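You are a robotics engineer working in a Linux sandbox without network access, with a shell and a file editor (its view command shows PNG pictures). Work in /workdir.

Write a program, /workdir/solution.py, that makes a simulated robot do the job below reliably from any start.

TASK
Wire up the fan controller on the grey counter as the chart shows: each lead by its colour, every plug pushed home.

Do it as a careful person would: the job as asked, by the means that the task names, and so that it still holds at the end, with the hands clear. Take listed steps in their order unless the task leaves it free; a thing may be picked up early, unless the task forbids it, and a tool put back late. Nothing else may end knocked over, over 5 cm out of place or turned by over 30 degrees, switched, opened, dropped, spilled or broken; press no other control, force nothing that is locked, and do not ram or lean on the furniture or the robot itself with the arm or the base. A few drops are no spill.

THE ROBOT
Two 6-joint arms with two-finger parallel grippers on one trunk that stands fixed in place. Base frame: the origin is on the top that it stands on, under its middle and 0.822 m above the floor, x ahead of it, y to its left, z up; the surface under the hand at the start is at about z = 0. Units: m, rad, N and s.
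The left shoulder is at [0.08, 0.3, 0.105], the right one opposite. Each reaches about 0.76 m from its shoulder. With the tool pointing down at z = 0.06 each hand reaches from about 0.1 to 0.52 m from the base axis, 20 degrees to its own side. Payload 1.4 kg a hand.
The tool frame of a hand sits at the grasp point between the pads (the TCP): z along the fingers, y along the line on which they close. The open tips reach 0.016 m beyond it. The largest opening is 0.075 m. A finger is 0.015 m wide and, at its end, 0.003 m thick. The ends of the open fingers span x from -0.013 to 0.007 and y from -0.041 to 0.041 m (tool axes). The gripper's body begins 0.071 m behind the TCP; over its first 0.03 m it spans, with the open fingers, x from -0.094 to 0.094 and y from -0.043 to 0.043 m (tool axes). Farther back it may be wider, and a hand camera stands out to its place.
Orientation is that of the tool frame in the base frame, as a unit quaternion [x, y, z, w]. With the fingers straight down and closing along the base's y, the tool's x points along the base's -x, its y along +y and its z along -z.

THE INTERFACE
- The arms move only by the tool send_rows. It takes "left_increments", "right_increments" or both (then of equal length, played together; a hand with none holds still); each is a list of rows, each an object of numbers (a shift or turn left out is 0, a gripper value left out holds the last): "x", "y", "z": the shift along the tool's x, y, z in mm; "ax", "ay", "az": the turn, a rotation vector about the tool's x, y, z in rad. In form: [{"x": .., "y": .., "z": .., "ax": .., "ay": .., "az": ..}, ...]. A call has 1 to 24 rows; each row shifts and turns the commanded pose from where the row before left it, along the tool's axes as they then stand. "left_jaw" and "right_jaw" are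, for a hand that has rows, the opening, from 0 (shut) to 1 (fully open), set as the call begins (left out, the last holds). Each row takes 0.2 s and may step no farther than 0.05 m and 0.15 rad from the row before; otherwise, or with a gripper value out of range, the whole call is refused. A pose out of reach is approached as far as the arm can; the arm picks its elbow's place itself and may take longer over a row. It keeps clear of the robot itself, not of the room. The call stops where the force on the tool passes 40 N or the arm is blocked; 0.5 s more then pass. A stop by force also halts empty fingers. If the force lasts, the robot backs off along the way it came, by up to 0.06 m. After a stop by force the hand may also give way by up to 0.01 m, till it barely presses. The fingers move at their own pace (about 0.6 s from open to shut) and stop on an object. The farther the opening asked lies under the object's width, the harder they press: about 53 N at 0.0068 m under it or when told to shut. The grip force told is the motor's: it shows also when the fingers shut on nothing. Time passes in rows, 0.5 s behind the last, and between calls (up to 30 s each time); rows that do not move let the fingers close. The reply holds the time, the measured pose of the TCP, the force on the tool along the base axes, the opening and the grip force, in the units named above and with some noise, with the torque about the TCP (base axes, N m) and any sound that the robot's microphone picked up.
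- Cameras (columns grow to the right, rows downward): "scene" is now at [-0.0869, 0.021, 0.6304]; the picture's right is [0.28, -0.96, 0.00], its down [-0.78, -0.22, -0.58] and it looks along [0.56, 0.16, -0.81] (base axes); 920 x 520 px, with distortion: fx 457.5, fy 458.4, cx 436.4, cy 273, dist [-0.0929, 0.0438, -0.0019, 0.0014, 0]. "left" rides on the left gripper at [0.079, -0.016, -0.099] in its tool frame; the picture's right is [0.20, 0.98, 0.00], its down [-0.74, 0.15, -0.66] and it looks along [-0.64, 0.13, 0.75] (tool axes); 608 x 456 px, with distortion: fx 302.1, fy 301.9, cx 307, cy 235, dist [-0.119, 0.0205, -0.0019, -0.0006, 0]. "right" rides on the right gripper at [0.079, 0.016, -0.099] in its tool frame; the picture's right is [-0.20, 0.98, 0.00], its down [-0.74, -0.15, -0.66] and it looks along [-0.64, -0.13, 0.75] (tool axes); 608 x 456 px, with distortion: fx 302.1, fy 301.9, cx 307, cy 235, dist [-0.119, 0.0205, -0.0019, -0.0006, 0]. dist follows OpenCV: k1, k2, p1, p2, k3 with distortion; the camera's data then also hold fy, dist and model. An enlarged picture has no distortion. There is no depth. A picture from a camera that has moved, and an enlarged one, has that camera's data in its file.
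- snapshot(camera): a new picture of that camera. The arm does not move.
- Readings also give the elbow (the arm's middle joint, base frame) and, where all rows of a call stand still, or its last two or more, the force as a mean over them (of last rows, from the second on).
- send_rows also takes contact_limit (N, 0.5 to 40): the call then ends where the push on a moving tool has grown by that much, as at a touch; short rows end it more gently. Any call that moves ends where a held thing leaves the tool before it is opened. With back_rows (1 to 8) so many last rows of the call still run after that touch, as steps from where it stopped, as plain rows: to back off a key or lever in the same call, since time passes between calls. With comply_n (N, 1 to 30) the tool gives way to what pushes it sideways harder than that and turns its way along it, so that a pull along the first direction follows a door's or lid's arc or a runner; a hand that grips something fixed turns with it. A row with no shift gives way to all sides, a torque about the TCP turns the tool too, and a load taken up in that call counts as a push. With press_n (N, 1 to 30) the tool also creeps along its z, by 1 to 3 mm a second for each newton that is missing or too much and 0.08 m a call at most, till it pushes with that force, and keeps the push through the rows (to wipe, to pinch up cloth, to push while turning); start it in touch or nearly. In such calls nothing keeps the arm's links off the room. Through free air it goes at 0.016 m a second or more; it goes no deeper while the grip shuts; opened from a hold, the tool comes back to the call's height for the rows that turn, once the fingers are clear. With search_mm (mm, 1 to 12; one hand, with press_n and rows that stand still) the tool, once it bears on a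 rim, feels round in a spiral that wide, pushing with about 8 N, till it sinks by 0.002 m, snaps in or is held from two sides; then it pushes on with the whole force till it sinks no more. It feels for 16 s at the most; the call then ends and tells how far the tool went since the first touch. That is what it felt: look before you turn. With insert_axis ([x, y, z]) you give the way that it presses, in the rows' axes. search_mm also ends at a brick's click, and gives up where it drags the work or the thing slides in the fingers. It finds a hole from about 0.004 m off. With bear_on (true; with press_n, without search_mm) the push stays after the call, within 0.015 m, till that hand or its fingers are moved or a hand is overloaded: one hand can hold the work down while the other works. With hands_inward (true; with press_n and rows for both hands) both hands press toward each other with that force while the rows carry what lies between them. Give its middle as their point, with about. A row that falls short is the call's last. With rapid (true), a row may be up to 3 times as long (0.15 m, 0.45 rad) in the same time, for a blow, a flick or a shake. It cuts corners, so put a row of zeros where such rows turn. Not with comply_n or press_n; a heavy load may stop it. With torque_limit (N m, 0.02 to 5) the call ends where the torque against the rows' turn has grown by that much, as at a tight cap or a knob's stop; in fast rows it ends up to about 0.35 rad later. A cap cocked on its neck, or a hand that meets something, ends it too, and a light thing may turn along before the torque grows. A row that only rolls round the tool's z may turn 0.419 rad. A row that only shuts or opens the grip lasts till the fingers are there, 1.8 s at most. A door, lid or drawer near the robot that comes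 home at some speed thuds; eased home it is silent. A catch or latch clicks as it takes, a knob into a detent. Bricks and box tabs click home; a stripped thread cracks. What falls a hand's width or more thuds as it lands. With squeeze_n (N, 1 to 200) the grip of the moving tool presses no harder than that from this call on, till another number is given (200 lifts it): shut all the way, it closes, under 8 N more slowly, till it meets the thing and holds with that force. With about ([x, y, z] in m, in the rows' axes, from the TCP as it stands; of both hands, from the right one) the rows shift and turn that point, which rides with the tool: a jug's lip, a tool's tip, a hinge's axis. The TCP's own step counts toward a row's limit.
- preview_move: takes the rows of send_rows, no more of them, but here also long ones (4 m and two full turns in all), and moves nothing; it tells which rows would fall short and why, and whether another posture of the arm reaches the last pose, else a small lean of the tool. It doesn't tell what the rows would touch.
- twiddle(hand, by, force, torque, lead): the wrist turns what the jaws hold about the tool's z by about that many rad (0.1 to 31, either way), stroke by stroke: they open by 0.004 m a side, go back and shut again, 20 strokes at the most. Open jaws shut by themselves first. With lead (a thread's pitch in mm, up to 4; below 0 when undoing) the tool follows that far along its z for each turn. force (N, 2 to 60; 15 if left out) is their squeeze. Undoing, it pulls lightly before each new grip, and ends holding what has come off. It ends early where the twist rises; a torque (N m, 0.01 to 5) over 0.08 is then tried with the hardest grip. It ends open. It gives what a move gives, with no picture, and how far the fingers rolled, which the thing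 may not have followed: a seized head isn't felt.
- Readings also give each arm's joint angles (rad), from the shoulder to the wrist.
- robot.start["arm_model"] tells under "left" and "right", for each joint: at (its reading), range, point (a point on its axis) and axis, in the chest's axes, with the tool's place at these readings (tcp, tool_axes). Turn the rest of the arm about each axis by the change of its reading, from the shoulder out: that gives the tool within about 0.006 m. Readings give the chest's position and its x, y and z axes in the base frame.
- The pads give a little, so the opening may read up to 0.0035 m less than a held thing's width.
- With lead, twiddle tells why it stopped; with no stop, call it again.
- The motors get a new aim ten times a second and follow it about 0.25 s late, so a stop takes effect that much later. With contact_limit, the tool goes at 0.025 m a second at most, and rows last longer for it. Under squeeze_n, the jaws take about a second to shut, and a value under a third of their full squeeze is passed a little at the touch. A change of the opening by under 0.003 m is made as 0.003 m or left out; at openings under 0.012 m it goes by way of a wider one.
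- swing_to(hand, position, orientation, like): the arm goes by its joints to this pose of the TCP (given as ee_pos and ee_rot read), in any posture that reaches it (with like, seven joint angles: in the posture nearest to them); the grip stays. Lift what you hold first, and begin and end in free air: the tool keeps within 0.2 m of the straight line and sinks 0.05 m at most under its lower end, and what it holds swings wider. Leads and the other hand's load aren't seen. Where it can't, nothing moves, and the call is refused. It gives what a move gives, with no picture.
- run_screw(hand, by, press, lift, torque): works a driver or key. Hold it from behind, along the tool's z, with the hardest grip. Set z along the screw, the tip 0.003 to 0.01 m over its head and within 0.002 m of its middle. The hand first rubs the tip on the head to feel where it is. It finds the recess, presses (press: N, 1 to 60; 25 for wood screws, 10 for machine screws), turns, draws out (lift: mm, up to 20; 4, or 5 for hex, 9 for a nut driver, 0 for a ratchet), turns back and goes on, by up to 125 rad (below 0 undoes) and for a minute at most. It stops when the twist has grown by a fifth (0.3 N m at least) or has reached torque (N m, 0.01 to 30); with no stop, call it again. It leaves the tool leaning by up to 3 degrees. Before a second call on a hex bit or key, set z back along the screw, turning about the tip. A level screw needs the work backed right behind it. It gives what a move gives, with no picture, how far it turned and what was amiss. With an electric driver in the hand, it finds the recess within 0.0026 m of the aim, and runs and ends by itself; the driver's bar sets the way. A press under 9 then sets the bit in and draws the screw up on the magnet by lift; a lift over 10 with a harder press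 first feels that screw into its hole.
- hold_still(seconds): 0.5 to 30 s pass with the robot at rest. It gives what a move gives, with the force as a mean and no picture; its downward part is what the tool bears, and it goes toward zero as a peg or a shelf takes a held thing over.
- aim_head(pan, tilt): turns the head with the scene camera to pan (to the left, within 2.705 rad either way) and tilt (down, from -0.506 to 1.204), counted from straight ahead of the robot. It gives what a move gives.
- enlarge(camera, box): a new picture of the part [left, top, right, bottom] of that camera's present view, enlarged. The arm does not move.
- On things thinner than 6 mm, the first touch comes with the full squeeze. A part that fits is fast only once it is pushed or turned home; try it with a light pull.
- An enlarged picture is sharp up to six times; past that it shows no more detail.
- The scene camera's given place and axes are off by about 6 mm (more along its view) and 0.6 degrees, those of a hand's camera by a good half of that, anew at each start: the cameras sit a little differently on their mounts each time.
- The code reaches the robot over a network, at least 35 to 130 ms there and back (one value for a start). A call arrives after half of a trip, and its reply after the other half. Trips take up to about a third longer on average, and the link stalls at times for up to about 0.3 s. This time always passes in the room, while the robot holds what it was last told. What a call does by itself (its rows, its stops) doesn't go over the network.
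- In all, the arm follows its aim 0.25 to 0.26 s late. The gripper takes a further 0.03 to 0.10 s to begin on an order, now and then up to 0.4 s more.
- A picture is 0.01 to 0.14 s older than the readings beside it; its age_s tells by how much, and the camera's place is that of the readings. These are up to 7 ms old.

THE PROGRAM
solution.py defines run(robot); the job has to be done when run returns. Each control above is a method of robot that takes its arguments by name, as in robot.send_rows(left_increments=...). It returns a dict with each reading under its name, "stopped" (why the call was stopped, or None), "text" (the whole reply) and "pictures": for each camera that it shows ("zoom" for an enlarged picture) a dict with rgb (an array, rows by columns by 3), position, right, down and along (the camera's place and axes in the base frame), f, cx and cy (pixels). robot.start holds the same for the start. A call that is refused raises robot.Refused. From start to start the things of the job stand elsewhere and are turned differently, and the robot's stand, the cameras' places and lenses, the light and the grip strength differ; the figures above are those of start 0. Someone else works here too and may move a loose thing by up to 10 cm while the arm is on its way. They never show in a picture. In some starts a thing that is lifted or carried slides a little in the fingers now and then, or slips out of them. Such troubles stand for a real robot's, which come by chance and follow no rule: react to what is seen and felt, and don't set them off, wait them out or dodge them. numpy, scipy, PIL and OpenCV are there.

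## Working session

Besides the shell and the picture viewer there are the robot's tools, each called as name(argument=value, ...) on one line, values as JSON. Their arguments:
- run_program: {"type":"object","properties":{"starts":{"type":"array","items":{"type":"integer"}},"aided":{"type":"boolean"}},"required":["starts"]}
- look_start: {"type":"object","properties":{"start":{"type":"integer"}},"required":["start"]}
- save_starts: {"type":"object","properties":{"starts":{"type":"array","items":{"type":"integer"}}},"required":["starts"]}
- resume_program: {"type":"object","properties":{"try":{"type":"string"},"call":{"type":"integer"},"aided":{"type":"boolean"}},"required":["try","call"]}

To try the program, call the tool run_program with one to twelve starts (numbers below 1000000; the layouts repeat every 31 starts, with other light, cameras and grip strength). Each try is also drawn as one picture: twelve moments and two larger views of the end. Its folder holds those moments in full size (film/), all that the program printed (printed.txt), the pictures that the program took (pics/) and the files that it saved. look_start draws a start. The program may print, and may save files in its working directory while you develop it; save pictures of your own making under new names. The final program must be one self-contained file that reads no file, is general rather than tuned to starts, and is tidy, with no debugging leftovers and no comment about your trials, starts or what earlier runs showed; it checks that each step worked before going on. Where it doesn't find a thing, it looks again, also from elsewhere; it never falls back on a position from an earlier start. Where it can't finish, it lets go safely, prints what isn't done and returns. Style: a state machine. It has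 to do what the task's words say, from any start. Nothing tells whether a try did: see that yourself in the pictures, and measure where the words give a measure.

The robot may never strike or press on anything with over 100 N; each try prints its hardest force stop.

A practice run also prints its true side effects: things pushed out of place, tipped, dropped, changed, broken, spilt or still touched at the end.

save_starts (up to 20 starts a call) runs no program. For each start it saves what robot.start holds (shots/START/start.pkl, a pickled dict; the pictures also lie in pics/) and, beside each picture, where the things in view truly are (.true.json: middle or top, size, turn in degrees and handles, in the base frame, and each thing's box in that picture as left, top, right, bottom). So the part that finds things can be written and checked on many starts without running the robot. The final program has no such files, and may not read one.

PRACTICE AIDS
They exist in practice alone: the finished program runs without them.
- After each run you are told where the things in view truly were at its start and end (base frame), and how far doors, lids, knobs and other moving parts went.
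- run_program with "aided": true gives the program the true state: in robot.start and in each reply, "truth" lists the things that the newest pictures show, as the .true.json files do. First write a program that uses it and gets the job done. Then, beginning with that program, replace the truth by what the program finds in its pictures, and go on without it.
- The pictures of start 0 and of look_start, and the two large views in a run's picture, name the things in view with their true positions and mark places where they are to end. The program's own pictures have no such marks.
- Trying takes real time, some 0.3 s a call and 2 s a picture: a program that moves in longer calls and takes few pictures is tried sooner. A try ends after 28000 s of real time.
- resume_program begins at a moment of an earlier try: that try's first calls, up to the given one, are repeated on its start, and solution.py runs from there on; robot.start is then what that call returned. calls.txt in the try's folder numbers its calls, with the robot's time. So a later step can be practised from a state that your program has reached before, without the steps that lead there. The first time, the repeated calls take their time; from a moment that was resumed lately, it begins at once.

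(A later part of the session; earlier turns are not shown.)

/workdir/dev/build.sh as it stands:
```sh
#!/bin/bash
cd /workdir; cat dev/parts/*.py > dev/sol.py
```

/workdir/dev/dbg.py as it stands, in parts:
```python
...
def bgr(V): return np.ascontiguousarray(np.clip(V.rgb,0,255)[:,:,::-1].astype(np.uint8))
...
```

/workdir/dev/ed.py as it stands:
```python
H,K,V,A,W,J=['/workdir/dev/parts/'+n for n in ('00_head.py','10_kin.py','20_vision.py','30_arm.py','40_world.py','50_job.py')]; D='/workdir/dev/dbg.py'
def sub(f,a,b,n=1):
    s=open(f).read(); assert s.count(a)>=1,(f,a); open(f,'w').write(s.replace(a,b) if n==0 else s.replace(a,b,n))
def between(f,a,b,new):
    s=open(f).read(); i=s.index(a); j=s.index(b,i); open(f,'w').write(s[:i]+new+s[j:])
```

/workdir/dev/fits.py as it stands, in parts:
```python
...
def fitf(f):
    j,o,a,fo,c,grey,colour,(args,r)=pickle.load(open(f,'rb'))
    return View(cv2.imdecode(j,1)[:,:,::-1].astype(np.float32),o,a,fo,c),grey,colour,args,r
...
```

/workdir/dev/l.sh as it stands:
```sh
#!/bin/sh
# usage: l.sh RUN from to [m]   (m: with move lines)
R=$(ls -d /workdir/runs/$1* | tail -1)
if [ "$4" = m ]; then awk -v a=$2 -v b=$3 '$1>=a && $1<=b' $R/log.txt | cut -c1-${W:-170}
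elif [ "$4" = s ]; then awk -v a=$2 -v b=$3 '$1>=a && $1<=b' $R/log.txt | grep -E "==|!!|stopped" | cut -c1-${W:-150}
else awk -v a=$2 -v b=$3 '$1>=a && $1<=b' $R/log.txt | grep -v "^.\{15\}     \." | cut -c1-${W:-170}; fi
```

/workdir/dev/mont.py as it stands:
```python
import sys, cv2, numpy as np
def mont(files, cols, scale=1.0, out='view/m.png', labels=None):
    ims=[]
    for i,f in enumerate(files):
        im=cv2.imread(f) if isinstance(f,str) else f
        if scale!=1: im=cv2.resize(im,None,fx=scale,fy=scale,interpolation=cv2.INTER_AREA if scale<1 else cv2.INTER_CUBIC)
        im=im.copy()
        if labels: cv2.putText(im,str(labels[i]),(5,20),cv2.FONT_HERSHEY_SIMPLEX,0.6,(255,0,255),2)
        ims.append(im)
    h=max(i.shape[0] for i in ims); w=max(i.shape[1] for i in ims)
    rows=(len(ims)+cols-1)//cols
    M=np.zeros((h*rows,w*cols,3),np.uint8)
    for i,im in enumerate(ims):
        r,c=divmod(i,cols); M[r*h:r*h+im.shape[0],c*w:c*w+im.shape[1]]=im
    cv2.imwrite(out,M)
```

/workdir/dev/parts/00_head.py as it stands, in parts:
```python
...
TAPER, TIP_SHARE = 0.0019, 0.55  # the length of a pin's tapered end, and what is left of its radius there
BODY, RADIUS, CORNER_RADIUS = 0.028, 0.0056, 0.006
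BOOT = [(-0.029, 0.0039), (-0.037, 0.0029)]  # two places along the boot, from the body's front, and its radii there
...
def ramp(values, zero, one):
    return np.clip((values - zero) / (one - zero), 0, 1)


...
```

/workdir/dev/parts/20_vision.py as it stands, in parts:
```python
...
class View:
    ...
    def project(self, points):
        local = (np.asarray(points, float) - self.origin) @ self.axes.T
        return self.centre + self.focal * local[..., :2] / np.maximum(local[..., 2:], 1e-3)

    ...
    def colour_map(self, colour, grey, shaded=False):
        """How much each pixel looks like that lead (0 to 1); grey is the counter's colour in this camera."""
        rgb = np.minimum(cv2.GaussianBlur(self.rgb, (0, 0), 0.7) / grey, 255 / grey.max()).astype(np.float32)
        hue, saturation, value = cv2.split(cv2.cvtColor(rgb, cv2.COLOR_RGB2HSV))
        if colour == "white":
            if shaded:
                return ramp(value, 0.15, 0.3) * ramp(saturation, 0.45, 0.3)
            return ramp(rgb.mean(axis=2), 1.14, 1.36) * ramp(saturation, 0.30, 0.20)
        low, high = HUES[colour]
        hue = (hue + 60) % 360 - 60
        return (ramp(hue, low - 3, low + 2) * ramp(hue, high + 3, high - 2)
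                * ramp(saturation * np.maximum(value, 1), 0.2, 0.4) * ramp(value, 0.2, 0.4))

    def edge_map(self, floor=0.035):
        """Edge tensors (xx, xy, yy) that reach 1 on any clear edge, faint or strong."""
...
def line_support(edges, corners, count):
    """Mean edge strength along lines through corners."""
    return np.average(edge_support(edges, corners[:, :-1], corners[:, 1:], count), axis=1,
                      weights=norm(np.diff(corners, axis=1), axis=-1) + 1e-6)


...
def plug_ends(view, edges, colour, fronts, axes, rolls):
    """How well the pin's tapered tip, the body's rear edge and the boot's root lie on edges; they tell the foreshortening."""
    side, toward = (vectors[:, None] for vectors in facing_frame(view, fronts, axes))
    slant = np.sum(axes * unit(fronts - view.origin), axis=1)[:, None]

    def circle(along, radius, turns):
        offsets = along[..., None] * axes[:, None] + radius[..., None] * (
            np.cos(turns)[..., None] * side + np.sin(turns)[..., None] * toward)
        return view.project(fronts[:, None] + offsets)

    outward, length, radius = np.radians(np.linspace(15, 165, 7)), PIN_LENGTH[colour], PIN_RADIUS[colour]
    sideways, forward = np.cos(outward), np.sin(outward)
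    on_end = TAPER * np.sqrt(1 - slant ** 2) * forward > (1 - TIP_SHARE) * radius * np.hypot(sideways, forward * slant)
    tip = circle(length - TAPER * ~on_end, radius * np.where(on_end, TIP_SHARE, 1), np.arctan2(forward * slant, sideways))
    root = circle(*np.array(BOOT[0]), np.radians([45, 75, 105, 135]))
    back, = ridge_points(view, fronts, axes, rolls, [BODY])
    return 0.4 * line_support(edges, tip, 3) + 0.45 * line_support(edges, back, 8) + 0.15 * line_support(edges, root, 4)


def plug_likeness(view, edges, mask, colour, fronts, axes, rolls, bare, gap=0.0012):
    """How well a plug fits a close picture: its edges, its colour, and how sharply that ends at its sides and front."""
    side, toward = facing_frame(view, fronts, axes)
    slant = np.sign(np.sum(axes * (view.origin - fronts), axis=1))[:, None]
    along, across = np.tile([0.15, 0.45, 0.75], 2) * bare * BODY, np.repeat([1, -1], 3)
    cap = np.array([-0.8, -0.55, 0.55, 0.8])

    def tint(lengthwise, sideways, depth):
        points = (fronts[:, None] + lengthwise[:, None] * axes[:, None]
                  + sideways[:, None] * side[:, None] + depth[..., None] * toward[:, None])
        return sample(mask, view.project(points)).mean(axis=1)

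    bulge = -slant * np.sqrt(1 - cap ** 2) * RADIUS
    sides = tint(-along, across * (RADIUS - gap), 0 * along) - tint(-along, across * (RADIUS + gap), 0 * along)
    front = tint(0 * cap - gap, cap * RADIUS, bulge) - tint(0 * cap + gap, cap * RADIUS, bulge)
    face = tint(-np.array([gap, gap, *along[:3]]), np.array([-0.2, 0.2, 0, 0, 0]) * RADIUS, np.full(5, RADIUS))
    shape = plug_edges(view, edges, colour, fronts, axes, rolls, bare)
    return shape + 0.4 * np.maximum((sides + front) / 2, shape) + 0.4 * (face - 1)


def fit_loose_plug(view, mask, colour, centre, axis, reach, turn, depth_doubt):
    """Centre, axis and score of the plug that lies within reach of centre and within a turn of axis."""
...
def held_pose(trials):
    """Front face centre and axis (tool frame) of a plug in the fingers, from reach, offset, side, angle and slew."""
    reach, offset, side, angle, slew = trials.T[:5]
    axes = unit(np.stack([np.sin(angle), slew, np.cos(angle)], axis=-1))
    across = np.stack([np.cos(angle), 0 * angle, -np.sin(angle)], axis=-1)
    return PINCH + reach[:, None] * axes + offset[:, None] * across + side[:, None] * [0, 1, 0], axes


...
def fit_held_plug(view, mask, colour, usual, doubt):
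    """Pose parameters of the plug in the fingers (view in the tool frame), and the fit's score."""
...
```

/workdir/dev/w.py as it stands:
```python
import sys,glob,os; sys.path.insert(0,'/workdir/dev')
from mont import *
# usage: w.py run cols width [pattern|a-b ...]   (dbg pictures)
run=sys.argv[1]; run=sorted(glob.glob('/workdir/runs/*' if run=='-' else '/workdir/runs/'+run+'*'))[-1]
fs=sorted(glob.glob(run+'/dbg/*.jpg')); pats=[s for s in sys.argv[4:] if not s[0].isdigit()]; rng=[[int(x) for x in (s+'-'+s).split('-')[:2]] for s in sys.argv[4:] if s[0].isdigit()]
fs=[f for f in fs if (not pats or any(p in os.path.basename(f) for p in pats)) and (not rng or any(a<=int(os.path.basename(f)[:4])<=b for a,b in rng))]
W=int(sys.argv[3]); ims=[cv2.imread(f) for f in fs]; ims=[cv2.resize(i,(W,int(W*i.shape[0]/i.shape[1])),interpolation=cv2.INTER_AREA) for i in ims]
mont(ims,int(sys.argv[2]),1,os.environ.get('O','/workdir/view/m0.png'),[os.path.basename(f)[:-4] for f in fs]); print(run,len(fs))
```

View /workdir/view/m0.png

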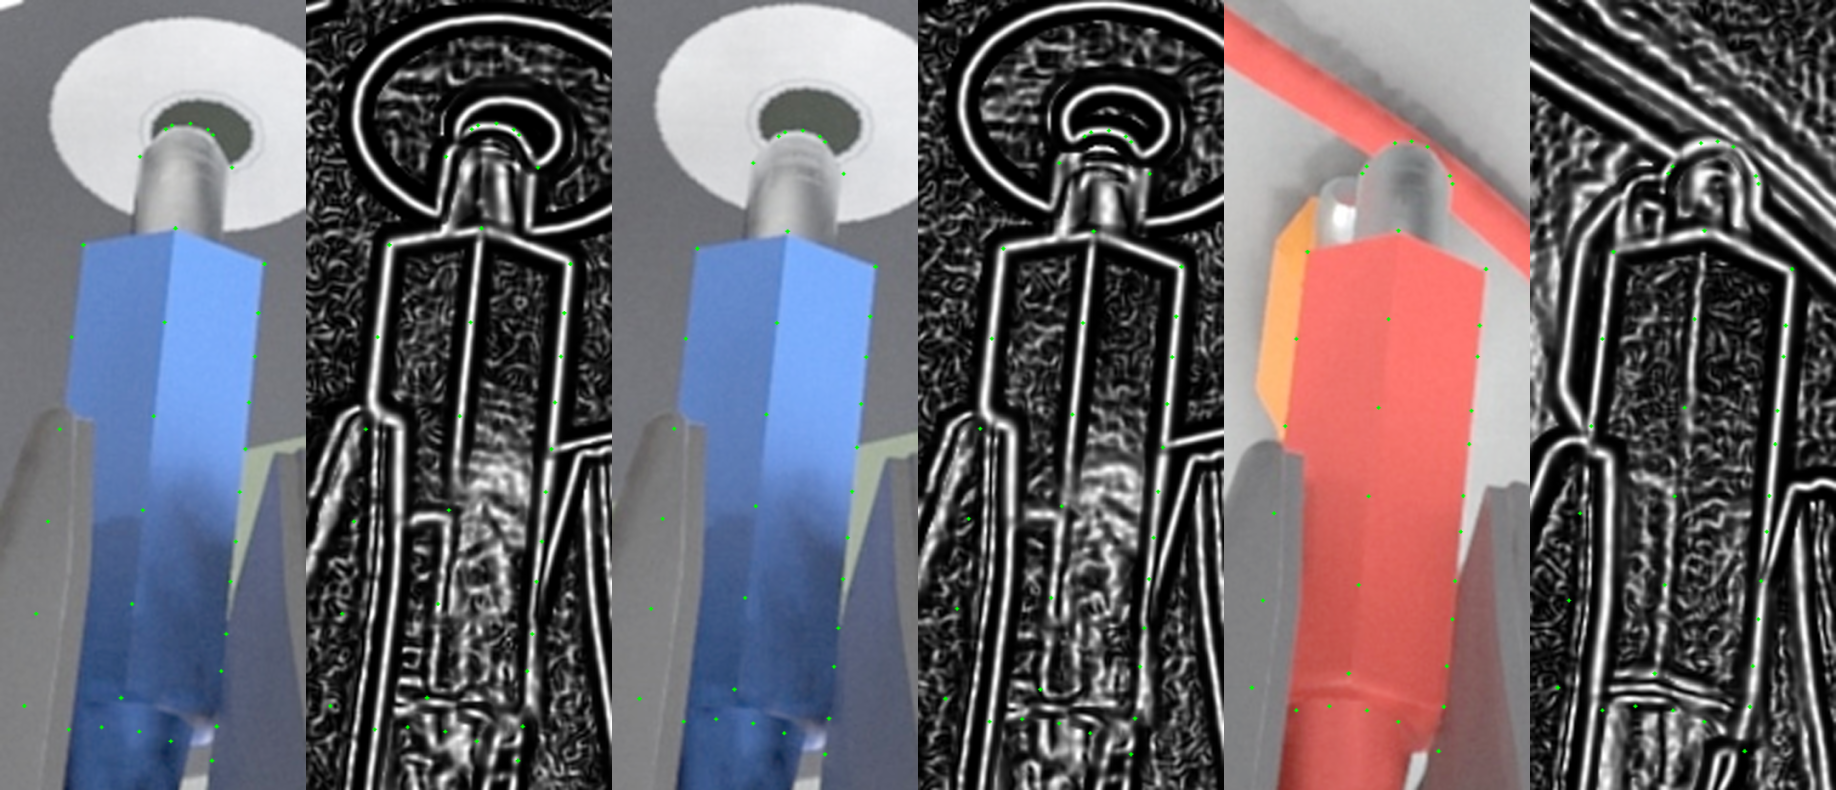

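```bash
cd /workdir && python - <<'E'
import sys; sys.path.insert(0,'dev')
from ed import *
between(V,'    root = circle(*np.array(BOOT[0])','def plug_likeness(','''    turns = np.radians(np.linspace(55, 125, 7))
    hexagon = CORNER_RADIUS * np.cos(np.pi / 6) / np.cos((turns - rolls[:, None]) % (np.pi / 3) - np.pi / 6)
    rear = [circle(np.array(-BODY - cut), hexagon - cut, turns) for cut in (0, CHAMFER)]
    return 0.4 * line_support(edges, tip, 3) + 0.3 * sum(line_support(edges, line, 3) for line in rear)


''')
sub(V,"How well the pin's tapered tip, the body's rear edge and the boot's root lie on edges; they tell the foreshortening.","How well the pin's tapered tip and the body's chamfered rear lie on edges; they tell the foreshortening.")
sub(H,'BODY, RADIUS, CORNER_RADIUS = 0.028, 0.0056, 0.006','BODY, RADIUS, CORNER_RADIUS, CHAMFER = 0.028, 0.0056, 0.006, 0.0007')
E
sh dev/build.sh; cat > /tmp/p7.py <<'E'
import sys,time; sys.path.insert(0,'/workdir/dev')
from fits import *; import sol
from multiprocessing import Pool
groups={'red1':('039',62,77),'red2':('039',107,112),'red3':('039',182,189),'red4':('039',231,238),'blue1':('039',309,377),'blue2':('039',410,417),'blue3':('039',460,471),'wh1':('039',655,740),'wh2':('039',805,860)}
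def one(a):
    f,k=a
    for n,v in k.items(): setattr(sol,n,v)
    V,grey,col,args,r=fitf(f); p=r[0]
    q,s=fit_held_plug(V,V.colour_map(col,grey,True),col,p,np.array([.005,.005,.0012,.25,.04]))
    return np.degrees(q[3]),q[1]*1000,plug_ends(V,V.edge_map(),col,*held_pose(q[None]),q[5:])[0]
for k in eval(sys.argv[1]):
  print(k)
  with Pool(2) as P:
    for g,(run,a,b) in groups.items():
        fs=[f for f in sorted(glob.glob('/workdir/runs/%s*/fits/*_held.pkl'%run)) if a<=int(f.split('/')[-1][:4])<=b]
        R=np.array(P.map(one,[(f,k) for f in fs])); print(g,'e %.2f'%R[:,2].mean(),'off %.1f+-%.1f'%(R[:,1].mean(),R[:,1].std()),' '.join('%.0f'%x for x in R[:,0]))
E
python /tmp/p7.py "[{},{'CHAMFER':0.0005},{'CHAMFER':0.0009}]"
```

```text
{}
red1 e 0.40 off -8.4+-0.7 31 30 31 31 32 32 33 33
red2 e 0.37 off -9.6+-0.6 30 29 31
red3 e 0.38 off -5.1+-0.7 26 27 26 26
red4 e 0.45 off -9.0+-0.5 41 42 41 41
blue1 e 0.35 off -7.4+-0.8 29 29 29 30 30 30 30 30 30 24 31 30 30 27 28 28 29 29 25 28 29 29 31 29 29 27 29
blue2 e 0.35 off -8.2+-0.6 28 29 28 28
blue3 e 0.41 off -5.8+-0.8 34 38 37 37 39 37
wh1 e 0.35 off -4.3+-1.2 30 35 33 34 39 34 36 35 29 35 33 36 36 39 33 33 36 42 39 38 37 37 38 38 38 38 43 38
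wh2 e 0.36 off -4.2+-1.7 39 37 38 34 35 40 40 39 41 37 39 33 38 41 46 44 37 37 45 41
{'CHAMFER': 0.0005}
red1 e 0.43 off -8.0+-0.5 31 31 32 32 32 32 33 33
red2 e 0.35 off -9.3+-0.7 30 30 31
red3 e 0.43 off -5.5+-0.4 26 27 25 25
red4 e 0.45 off -8.6+-1.2 41 45 40 41
blue1 e 0.37 off -7.0+-0.9 29 29 29 18 30 30 30 30 30 30 31 31 31 27 29 29 29 29 25 29 29 29 25 29 29 29 30
blue2 e 0.32 off -7.8+-0.4 29 29 29 28
blue3 e 0.40 off -5.9+-1.1 34 38 38 37 39 37
wh1 e 0.35 off -4.5+-1.1 30 35 35 35 39 34 33 35 36 35 37 36 36 39 35 39 36 42 38 38 38 37 38 38 38 38 44 38
wh2 e 0.35 off -4.5+-1.7 39 37 38 35 35 40 40 39 41 40 40 41 39 41 46 44 46 37 46 41
{'CHAMFER': 0.0009}
red1 e 0.35 off -8.1+-0.4 31 30 32 32 31 32 32 33
red2 e 0.35 off -9.5+-1.1 30 29 29
red3 e 0.39 off -5.4+-0.4 26 27 25 25
red4 e 0.40 off -9.3+-0.2 41 47 40 40
blue1 e 0.33 off -7.2+-1.3 28 28 28 17 30 30 30 30 30 23 31 30 31 25 31 28 28 28 25 28 28 29 25 29 29 25 29
blue2 e 0.34 off -8.6+-0.4 28 28 28 28
blue3 e 0.38 off -6.1+-1.0 34 38 36 36 39 37
wh1 e 0.34 off -4.4+-1.3 30 40 33 35 39 35 36 35 39 35 33 36 36 39 30 33 35 42 39 38 37 37 38 38 38 38 43 38
wh2 e 0.36 off -4.3+-1.7 39 37 38 33 35 36 40 40 41 37 40 42 34 41 46 45 47 36 46 39
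```

```bash
cd /workdir && sh dev/l.sh 039 490 650 | grep -E "seen|plugs|!!|pick" | cut -c1-175 | head -60; python dev/w.py 039 5 380 find 490-650
```

```text
 495  683  626   plugs white [(0.9, [410, -106, 5], 85, 0), (0.9, [454, -109, 6], 84, 0), (0.61, [143, 639, 5], -105, 0)]
 495  683  629 == pick white controller ALARM right at [ 410. -106.    5.] cost 1.04 tilt -29 roll 0 flip 1 (array([275.,   0.,   6.]), 14)
 498  695  633   seen (0.59, [364, -132, 5], 91, 0) rise 0 moved [-41.  -13.2   1.5]
 498  695  633 !! Setback the plug is not where it was
 505  705  642   plugs white [(0.9, [409, -106, 6], 85, 0), (0.6, [148, 421, 6], 81, 0), (0.59, [144, 642, 6], -104, 0)]
 505  705  644 == pick white controller ALARM right at [ 409. -106.    6.] cost 1.34 tilt 29 roll 0 flip 0 (array([225., 150.,   6.]), 14)
 507  715  649   seen (0.81, [403, -113, 8], 86, 0) rise 0 moved [-2.2  5.6  4.1]
 509  718  650   seen (0.91, [403, -114, 6], 86, 0) rise 0 moved [ 0.2 -0.9 -1.6]
 512  720  652   seen (0.93, [402, -114, 6], 86, 0) rise 0 moved [-0.4 -0.3 -0.2]
 526  749  679   plugs white [(0.85, [214, 148, 5], -152, 0), (0.63, [148, 660, 7], 75, 0), (0.62, [143, 639, 6], -105, 0)]
 526  749  679 == pick white controller ALARM left at [214. 148.   5.] cost 0.41 tilt 13 roll 0 flip 0 
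 529  760  684   seen (0.65, [207, 136, 6], -151, 26) rise -26 moved [ 2.  -1.6  0.1]
 529  760  684 == pick white controller ALARM left at [216. 146.   5.] cost 0.26 tilt 17 roll 0 flip 0 
 531  763  687   seen (0.79, [208, 132, 9], -151, 0) rise -4 moved [ 0.7 -4.9  3.3]
 533  766  688   seen (0.44, [207, 132, 9], -156, 0) rise 3 moved [-0.9 -0.1 -0.5]
 533  766  688 !! Setback the plug is not where it was
 541  775  696   plugs white [(0.86, [214, 148, 5], -152, 0), (0.62, [142, 641, 6], -105, 0), (0.56, [136, 620, 16], -104, 0)]
 541  775  696 == pick white controller ALARM left at [214. 148.   5.] cost 0.81 tilt 13 roll 0 flip 0 
 544  786  701   seen (0.54, [205, 136, 5], -146, 0) rise -5 moved [ 0.3 -2.3 -0.3]
 544  786  701 !! Setback the plug is not where it was
 551  795  709   plugs white [(0.86, [214, 148, 5], -152, 0), (0.62, [148, 663, 7], 77, 0), (0.61, [142, 638, 6], -105, 0)]
 551  795  709 == pick white controller ALARM left at [214. 148.   5.] cost 1.14 tilt 0 roll 0 flip 1 (array([175., 150.,   6.]), -149)
 554  809  716   seen (0.48, [202, 140, 7], -151, 0) rise 12 moved [-2.7  1.5  0.8]
 554  809  716 !! Setback the plug is not where it was
 562  822  725   plugs white [(0.85, [214, 148, 6], -152, 0), (0.6, [149, 421, 5], 82, 0), (0.59, [137, 623, 13], -107, 0)]
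 562  822  726 == pick white controller ALARM right at [214. 148.   6.] cost 1.30 tilt -14 roll 0 flip 0 (array([175., 175.,   6.]), -149)
 565  834  732   seen (0.79, [211, 133, 4], -152, 0) rise 0 moved [ 3.1 -4.  -0.4]
 567  837  734   seen (0.85, [211, 132, 5], -152, 0) rise 2 moved [ 0.3 -1.2  1.3]
 570  840  735   seen (0.51, [215, 140, 6], -152, 0) rise 5 moved [4.2 7.9 0.5]
 582  859  755   plugs white [(0.85, [175, 174, 2], -150, 0), (0.85, [425, -39, 6], -24, 0), (0.63, [148, 418, 4], 77, 0)]
 582  859  756 == pick white controller ALARM left at [175. 174.   2.] cost 0.36 tilt 23 roll 0 flip 0 
 585  871  761   seen (0.61, [167, 161, 4], -145, 0) rise 0 moved [-0.3 -2.6  0.4]
 585  871  761 !! Setback the plug is not where it was
 592  880  770   plugs white [(0.85, [424, -39, 7], -23, 0), (0.84, [172, 172, 10], -150, 0), (0.64, [148, 413, 5], 75, 26)]
 592  880  771 == pick white controller ALARM left at [172. 172.  10.] cost 0.77 tilt 32 roll 14 flip 0 
 595  892  776   seen (0.47, [174, 155, 13], -152, 0) rise 8 moved [10.1 -6.5  1.5]
 595  892  776 !! Setback the plug is not where it was
 602  901  784   plugs white [(0.85, [175, 174, 2], -150, 0), (0.85, [424, -39, 7], -23, 0), (0.62, [147, 415, 6], 76, 0)]
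 602  901  785 == pick white buzzer ALARM left at [175. 174.   2.] cost 1.10 tilt 0 roll 0 flip 1 (array([175., 175.,   6.]), -149)
 605  914  791   seen (0.59, [163, 154, 3], -140, 29) rise -29 moved [-4.3 -9.4 -0.7]
 605  914  791 !! Setback the plug is not where it was
 613  927  800   plugs white [(0.85, [424, -39, 7], -23, 0), (0.85, [172, 172, 10], -150, 0), (0.6, [143, 640, 6], -105, 0)]
 613  927  801 == pick white buzzer ALARM right at [172. 172.  10.] cost 1.26 tilt -14 roll 0 flip 0 (array([175., 175.,   6.]), -149)
 616  939  807   seen (0.55, [167, 160, 9], -149, 0) rise 5 moved [-1.1  2.7 -1. ]
 616  939  807 !! Setback the plug is not where it was
 624  950  815   plugs white [(0.85, [424, -39, 6], -24, 0), (0.83, [174, 174, 3], -150, 0), (0.65, [148, 421, 6], 79, 38)]
 624  950  816 == pick white buzzer ALARM left at [424. -39.   6.] cost 1.31 tilt -29 roll 14 flip 1 (array([275.,   0.,   6.]), 14)
 628  966  822   seen (0.52, [419, -11, 8], -79, 0) rise 0 moved [ 2.3 38.7 -0.4]
 628  966  822 !! Setback the plug is not where it was
 636  976  830   plugs white [(0.85, [172, 172, 10], -150, 0), (0.62, [149, 664, 7], 77, 0), (0.61, [142, 638, 6], -105, 0)]
 636  976  831 == pick white buzzer ALARM left at [172. 172.  10.] cost 1.51 tilt 32 roll 0 flip 0 
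 639  986  836   seen (0.88, [170, 157, 12], -147, 0) rise 0 moved [ 6.9 -4.9  0.5]
 641  989  837   seen (0.89, [169, 158, 11], -147, 0) rise 3 moved [-1.4  1.2 -1.3]
 644  992  839   seen (0.86, [169, 159, 10], -147, 0) rise 3 moved [ 0.1  0.8 -0.9]
/workdir/runs/039_start0 20
```

View /workdir/view/m0.png

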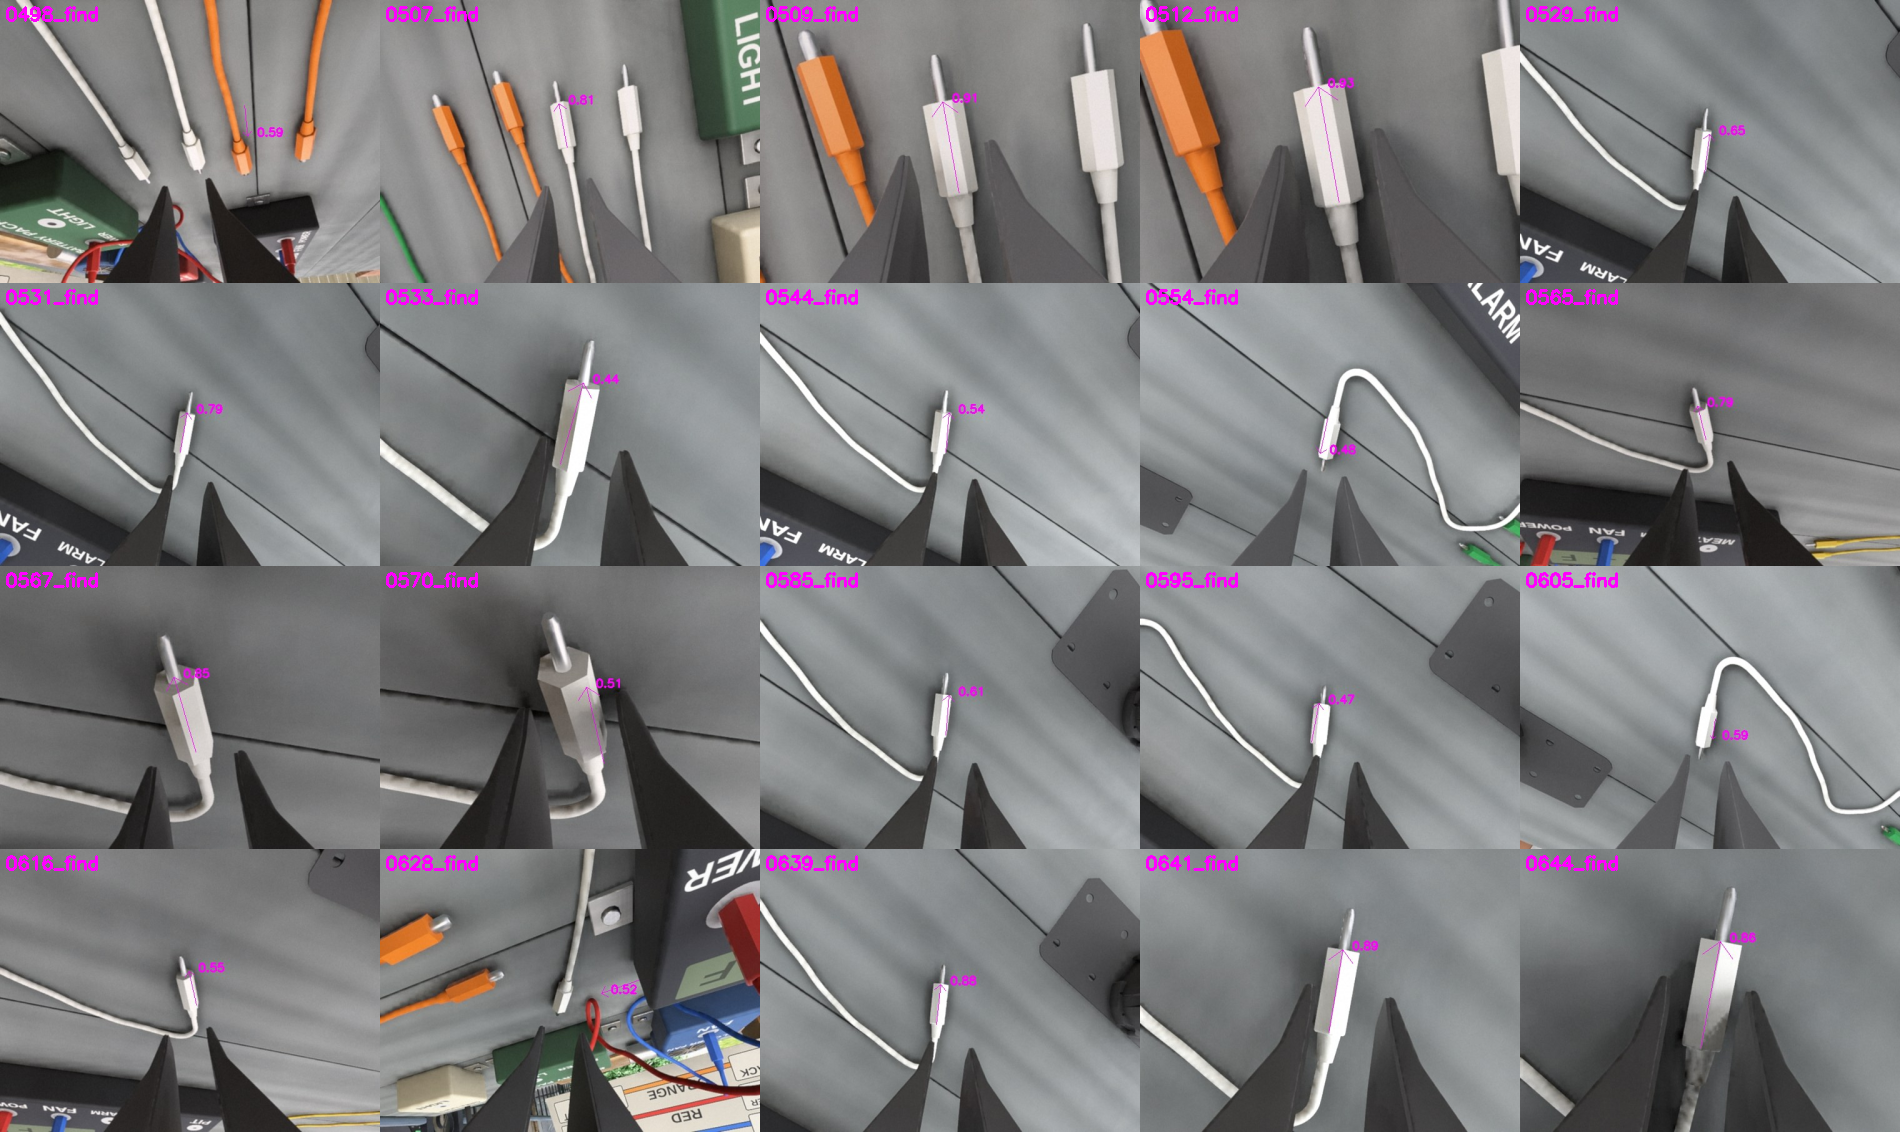

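```bash
cd /workdir && python - <<'E'
import sys; sys.path.insert(0,'dev')
from ed import *
sub(H,'0.006, 0.0007','0.006, 0.00065')
sub(V,'''                return ramp(value, 0.15, 0.3) * ramp(saturation, 0.45, 0.3)
''','''                return (ramp(value, 0.15, 0.3) * ramp(saturation, 0.45, 0.3)
                        * (1 + ramp(value / np.median(value), 1.15, 1.45)))
''')
sub(V,'''        """How much each pixel looks like that lead (0 to 1); grey is the counter's colour in this camera."""''',
'''        """How much each pixel looks like that lead (0 to 1); grey is the counter's colour in this camera.

        Where white may be shaded, every grey counts as 1 and what is brighter than its surroundings as 2.
        """''')
sub(V,'return shape + 0.4 * np.maximum((sides + front) / 2, shape) + 0.4 * (face - 1)','return shape + 0.4 * np.clip((sides + front) / 2, shape, 1) + 0.4 * np.minimum(face - 1, 0)')
E
sh dev/build.sh; cat > /tmp/p8.py <<'E'
import sys,time; sys.path.insert(0,'/workdir/dev')
from fits import *; from mont import mont
from multiprocessing import Pool
def one(f):
    V,grey,col,args,r=fitf(f)
    if col!='white' or len(args)<5: return None
    c,ax,s=fit_loose_plug(V,V.colour_map(col,grey,True),col,*args)
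    im=bgr(V); u=V.project([c-ax*BODY/2,c+ax*BODY/2]).astype(int); cv2.arrowedLine(im,tuple(u[0]),tuple(u[1]),(255,0,255),2,tipLength=0.2)
    im=cv2.resize(im,(304,227),interpolation=cv2.INTER_AREA)
    return im,'%s %.2f z%d r%d'%(f[-14:-10],s,c[2]*1000,np.degrees(np.arcsin(ax[2])))
fs=sorted(glob.glob('/workdir/runs/039*/fits/*_loose.pkl'))
with Pool(2) as P: R=[r for r in P.map(one,fs) if r]
mont([r[0] for r in R],6,1,'/workdir/view/m0.png',[r[1] for r in R])
E
time python /tmp/p8.py
```

```text
real	0m10.928s
user	0m19.851s
sys	0m0.233s
```

View /workdir/view/m0.png

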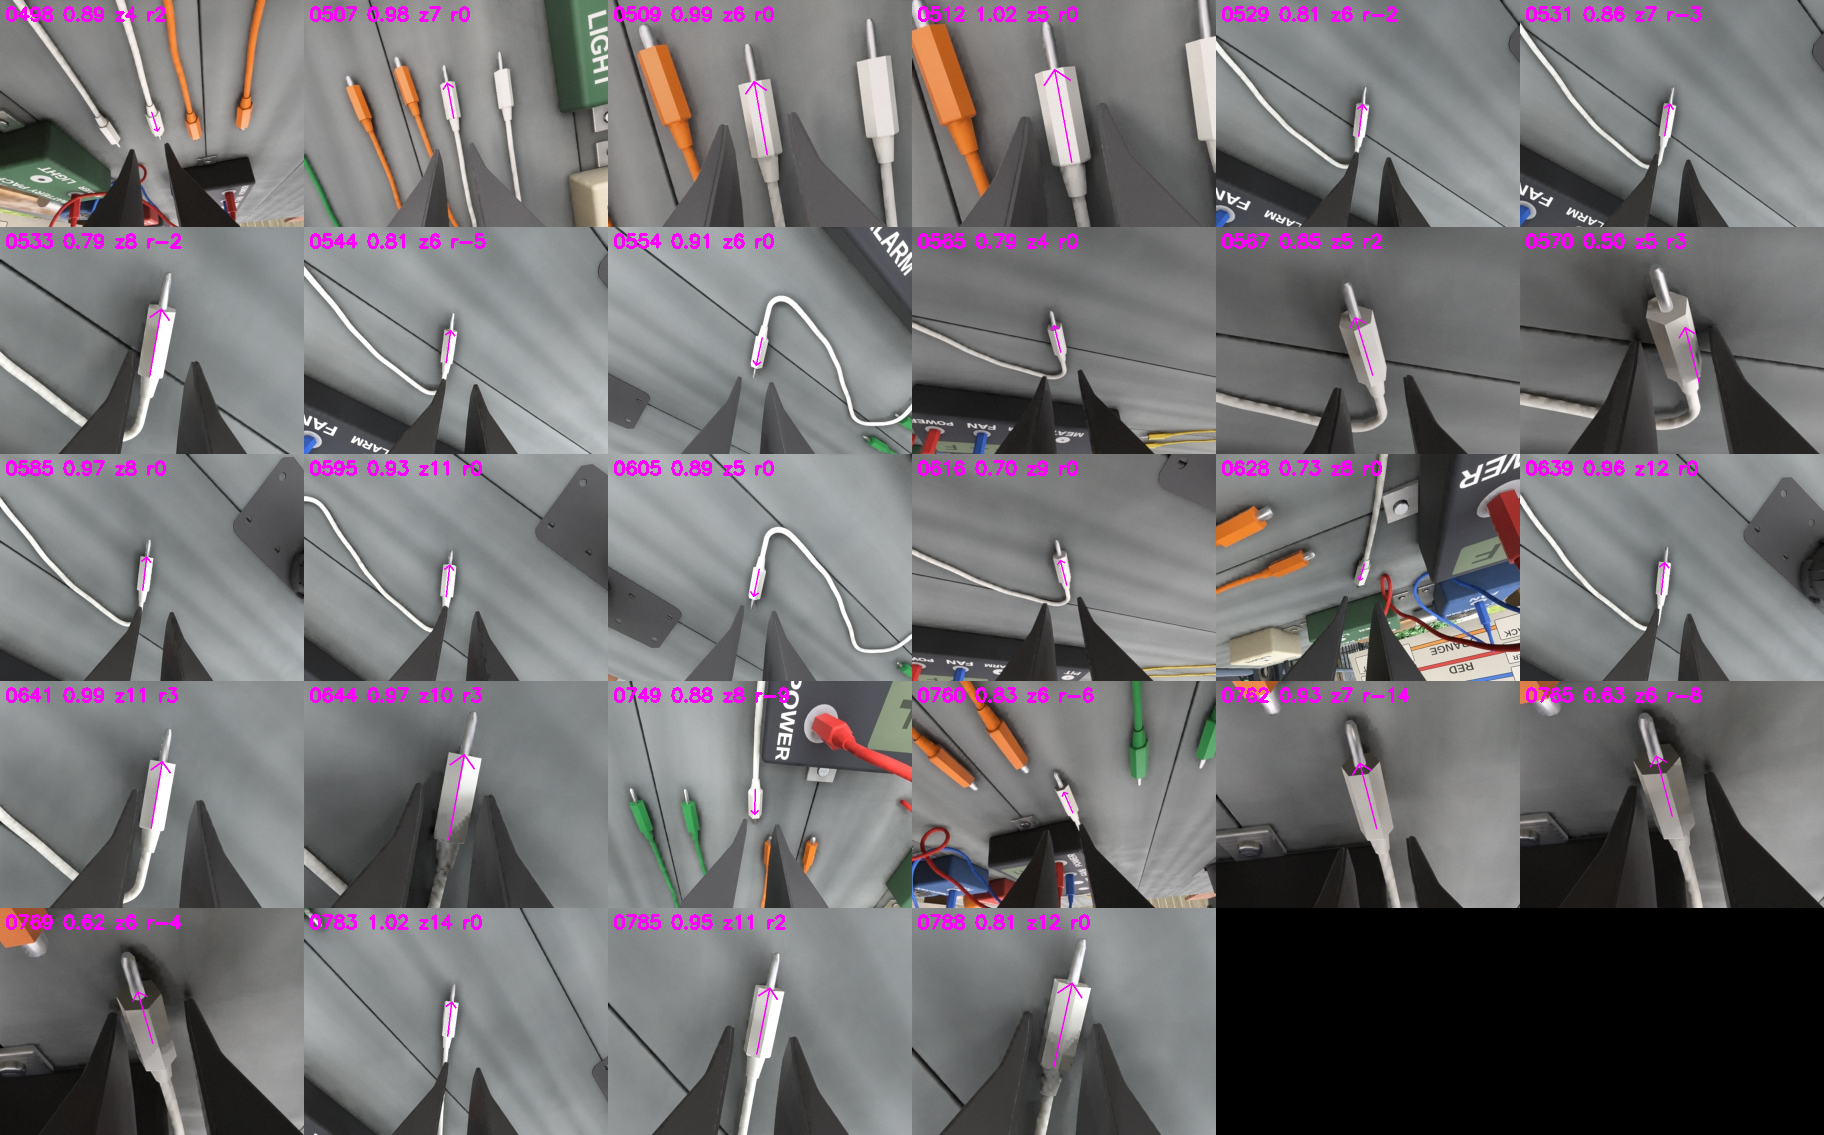

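```bash
cd /workdir && W=150 sh dev/l.sh 039 640 999 s | grep -vE "aim|push" ; sh dev/l.sh 039 850 890 m | cut -c1-160 | tail -42; python dev/w.py 039 2 900 scene 495 526 757 780
```

```text
 647  996  843 == stand white buzzer ALARM left
 659 1014  863 == stand white buzzer ALARM left
 659 1014  863 == carry white buzzer ALARM left
 735 1108  994 !! Setback the plug does not go in
 735 1108  994 == recover white buzzer ALARM left
 737 1112  998 == lay_down white buzzer ALARM left
 741 1122 1008 == survey white buzzer ALARM left
 746 1127 1015 == pick white buzzer ALARM left at [312. -29.   6.] cost 1.06 tilt 0 roll 0 flip 1 (array([175.,   0.,   6.]), -135)
 749 1140 1020 !! Setback the plug is not where it was
 749 1140 1020 == recover white buzzer ALARM left
 751 1144 1021 == survey white buzzer ALARM left
 757 1151 1028 == pick white buzzer ALARM right at [313. -29.   6.] cost 1.23 tilt -29 roll 0 flip 0 (array([175.,  75.,   6.]), -120)
 771 1174 1038 == lay_down white buzzer ALARM right
 775 1181 1043 == survey white buzzer ALARM right
 780 1186 1049 == pick white buzzer ALARM left at [174.  78.  13.] cost 0.76 tilt 23 roll 0 flip 0 
 791 1206 1058 == stand white buzzer ALARM left
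 806 1230 1085 == stand white buzzer ALARM left
 806 1230 1085 == carry white buzzer ALARM left
 882 1327 1178 !! Setback the place is out of reach
 882 1327 1178 == recover white buzzer ALARM left
 884 1332 1181 == lay_down white buzzer ALARM left
 858 1299 1157 == aim white buzzer ALARM left
 859 1301 1158      . send_ l 8  p [515.7 202.2  88.1] F [-0.2 -0.5 -0.7] w 10.0 
 860 1301 1159   held 0.61 [18.8 -0.7 -0.7] [29.1  2.9 14.9]
 860 1301 1159   ring 0.85 moved [-0.2 -0.6 -0.1] to_hole [ 1.8 -0.4 -5. ] F [-0.2 -0.5 -0.7] n [0.  0.1] plug [ 0.1 -0. ]
 861 1304 1161      . send_ l 8  p [517.5 202.2  87.6] F [0.1 0.4 1.2] w 10.0 
 862 1304 1161   held 0.66 [17.8 -0.8 -0.7] [28.6  2.8 15. ]
 862 1304 1162   ring 0.86 moved [ 0.2  0.4 -0.5] to_hole [-0.2  0.1 -6. ] F [0.1 0.4 1.2] n [-0. -0.] plug [-0.3  0.2]
 862 1304 1162 == push white buzzer ALARM left
 863 1306 1162      . send_ l 4  p [517.  202.1  81.7] F [-1.1  0.6  6.5] w 10.0 
 864 1307 1163      . send_ l 6  p [516.8 202.7  80.9] F [ 1.7 -0.2  6.5] w 10.0 
 865 1308 1164      . send_ l 2  p [517.3 203.5  80.2] F [ 1.2 -0.8 10.4] w 10.0 
 866 1310 1164      . send_ l 4  p [517.4 203.2  79.3] F [ 0.6 -0.7 10.9] w 10.0 
 867 1311 1165      . send_ l 2  p [519.  202.5  77.9] F [-0.4 -1.4 10. ] w 10.0 
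 868 1312 1165      . send_ l 2  p [519.2 201.6  77.3] F [-0.9 -0.3  9.6] w 10.0 
 869 1312 1166      . send_ l 2  p [521.8 202.   75.4] F [ 0.9 -0.3 11.8] w 10.0 
 870 1314 1167      . send_ l 3  p [521.7 202.   74.1] F [ 1.2 -1.2 11.5] w 10.0 
 871 1315 1167      . send_ l 2  p [522.6 201.9  73.1] F [ 0.9 -0.9 10.6] w 10.0 
 872 1316 1168      . send_ l 2  p [524.2 201.6  71.2] F [ 1.8 -0.8 10.9] w 10.0 
 873 1316 1169      . send_ l 2  p [525.3 201.4  69. ] F [ 2.8 -1.2 10.8] w 10.0 
 874 1318 1169      . send_ l 2  p [525.7 201.3  68.3] F [ 2.4 -0.8 10.1] w 10.0 
 875 1318 1170      . send_ l 2  p [527.6 201.2  66. ] F [ 2.4 -0.5 10.4] w 10.0 
 876 1319 1170      . send_ l 2  p [527.7 200.6  64.5] F [ 2.3 -2.3  9.4] w 10.0 
 877 1320 1171      . send_ l 2  p [529.  200.4  62.5] F [ 2.2 -1.4  9.8] w 10.0 
 878 1321 1172      . send_ l 2  p [529.6 201.1  60.7] F [ 2.7 -1.3 10. ] w 10.0 
 879 1322 1172      . send_ l 2  p [529.7 200.8  59.9] F [ 2.6 -1.  12.9] w 10.0 
 880 1322 1173   held 0.50 [22.1  3.   0.4] [31.   3.3 13.9]
 880 1322 1173   held 0.60 [20.8 -2.3  0.9] [-36.2   4.8 -10.4]
 880 1322 1173   ring 0.73 moved [-2.3  2.4 -2.4] to_hole [-47.7   6.5  -2.2] F [ 2.6 -1.  12.9] n [ 0.2 -0.3] plug [-52.9   6.8]
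 881 1327 1177      . send_ l 19  p [521.1 202.3  85.3] F [-0.6  0.  -1. ] w 10.0 
 882 1327 1178   held 0.45 [20.8 -2.3  0.9] [-36.2   4.8 -10.4]
 882 1327 1178   held 0.61 [21.3 -2.6  1.4] [-41.4   5.7   2.6]
 882 1327 1178   ring 0.38 moved [ 2.  -2.1  4.6] to_hole [-41.8   1.8 -21.7] F [-0.6  0.  -1. ] n [-0.  -0.1] plug [-53.7   5.7]
 882 1327 1178 == aim white buzzer ALARM left
 882 1327 1178 !! Setback the place is out of reach
 882 1327 1178 == recover white buzzer ALARM left
 883 1329 1179      . send_ l 4 {'squeeze_n': 200, 'left_jaw': 0.0} p [521.2 202.3  85.6] F [ 0.1 -0.1 -0.7] w 10.0 
 884 1332 1181      . send_ l 9  p [522.3 202.3 125.8] F [-1.2  0.  -0.4] w 10.0 
 884 1332 1181 == lay_down white buzzer ALARM left
 885 1337 1185      . send_ l 21  p [440.8 284.1  44.9] F [-1.3 -0.3  0.4] w 10.0 
 886 1339 1187      . send_ l 5  p [440.6 276.1  28.4] F [-1.6  5.5 11.5] w 10.0 
 887 1341 1188      . send_ l 4 {'left_jaw': 0.267} p [440.2 275.8  29.2] F [-0.2  0.4  0.6] w 20.0 
 888 1343 1188      . send_ l 6  p [441.3 276.6  66.9] F [-0.2  0.7 -1.5] w 20.0 
/workdir/runs/039_start0 4
```

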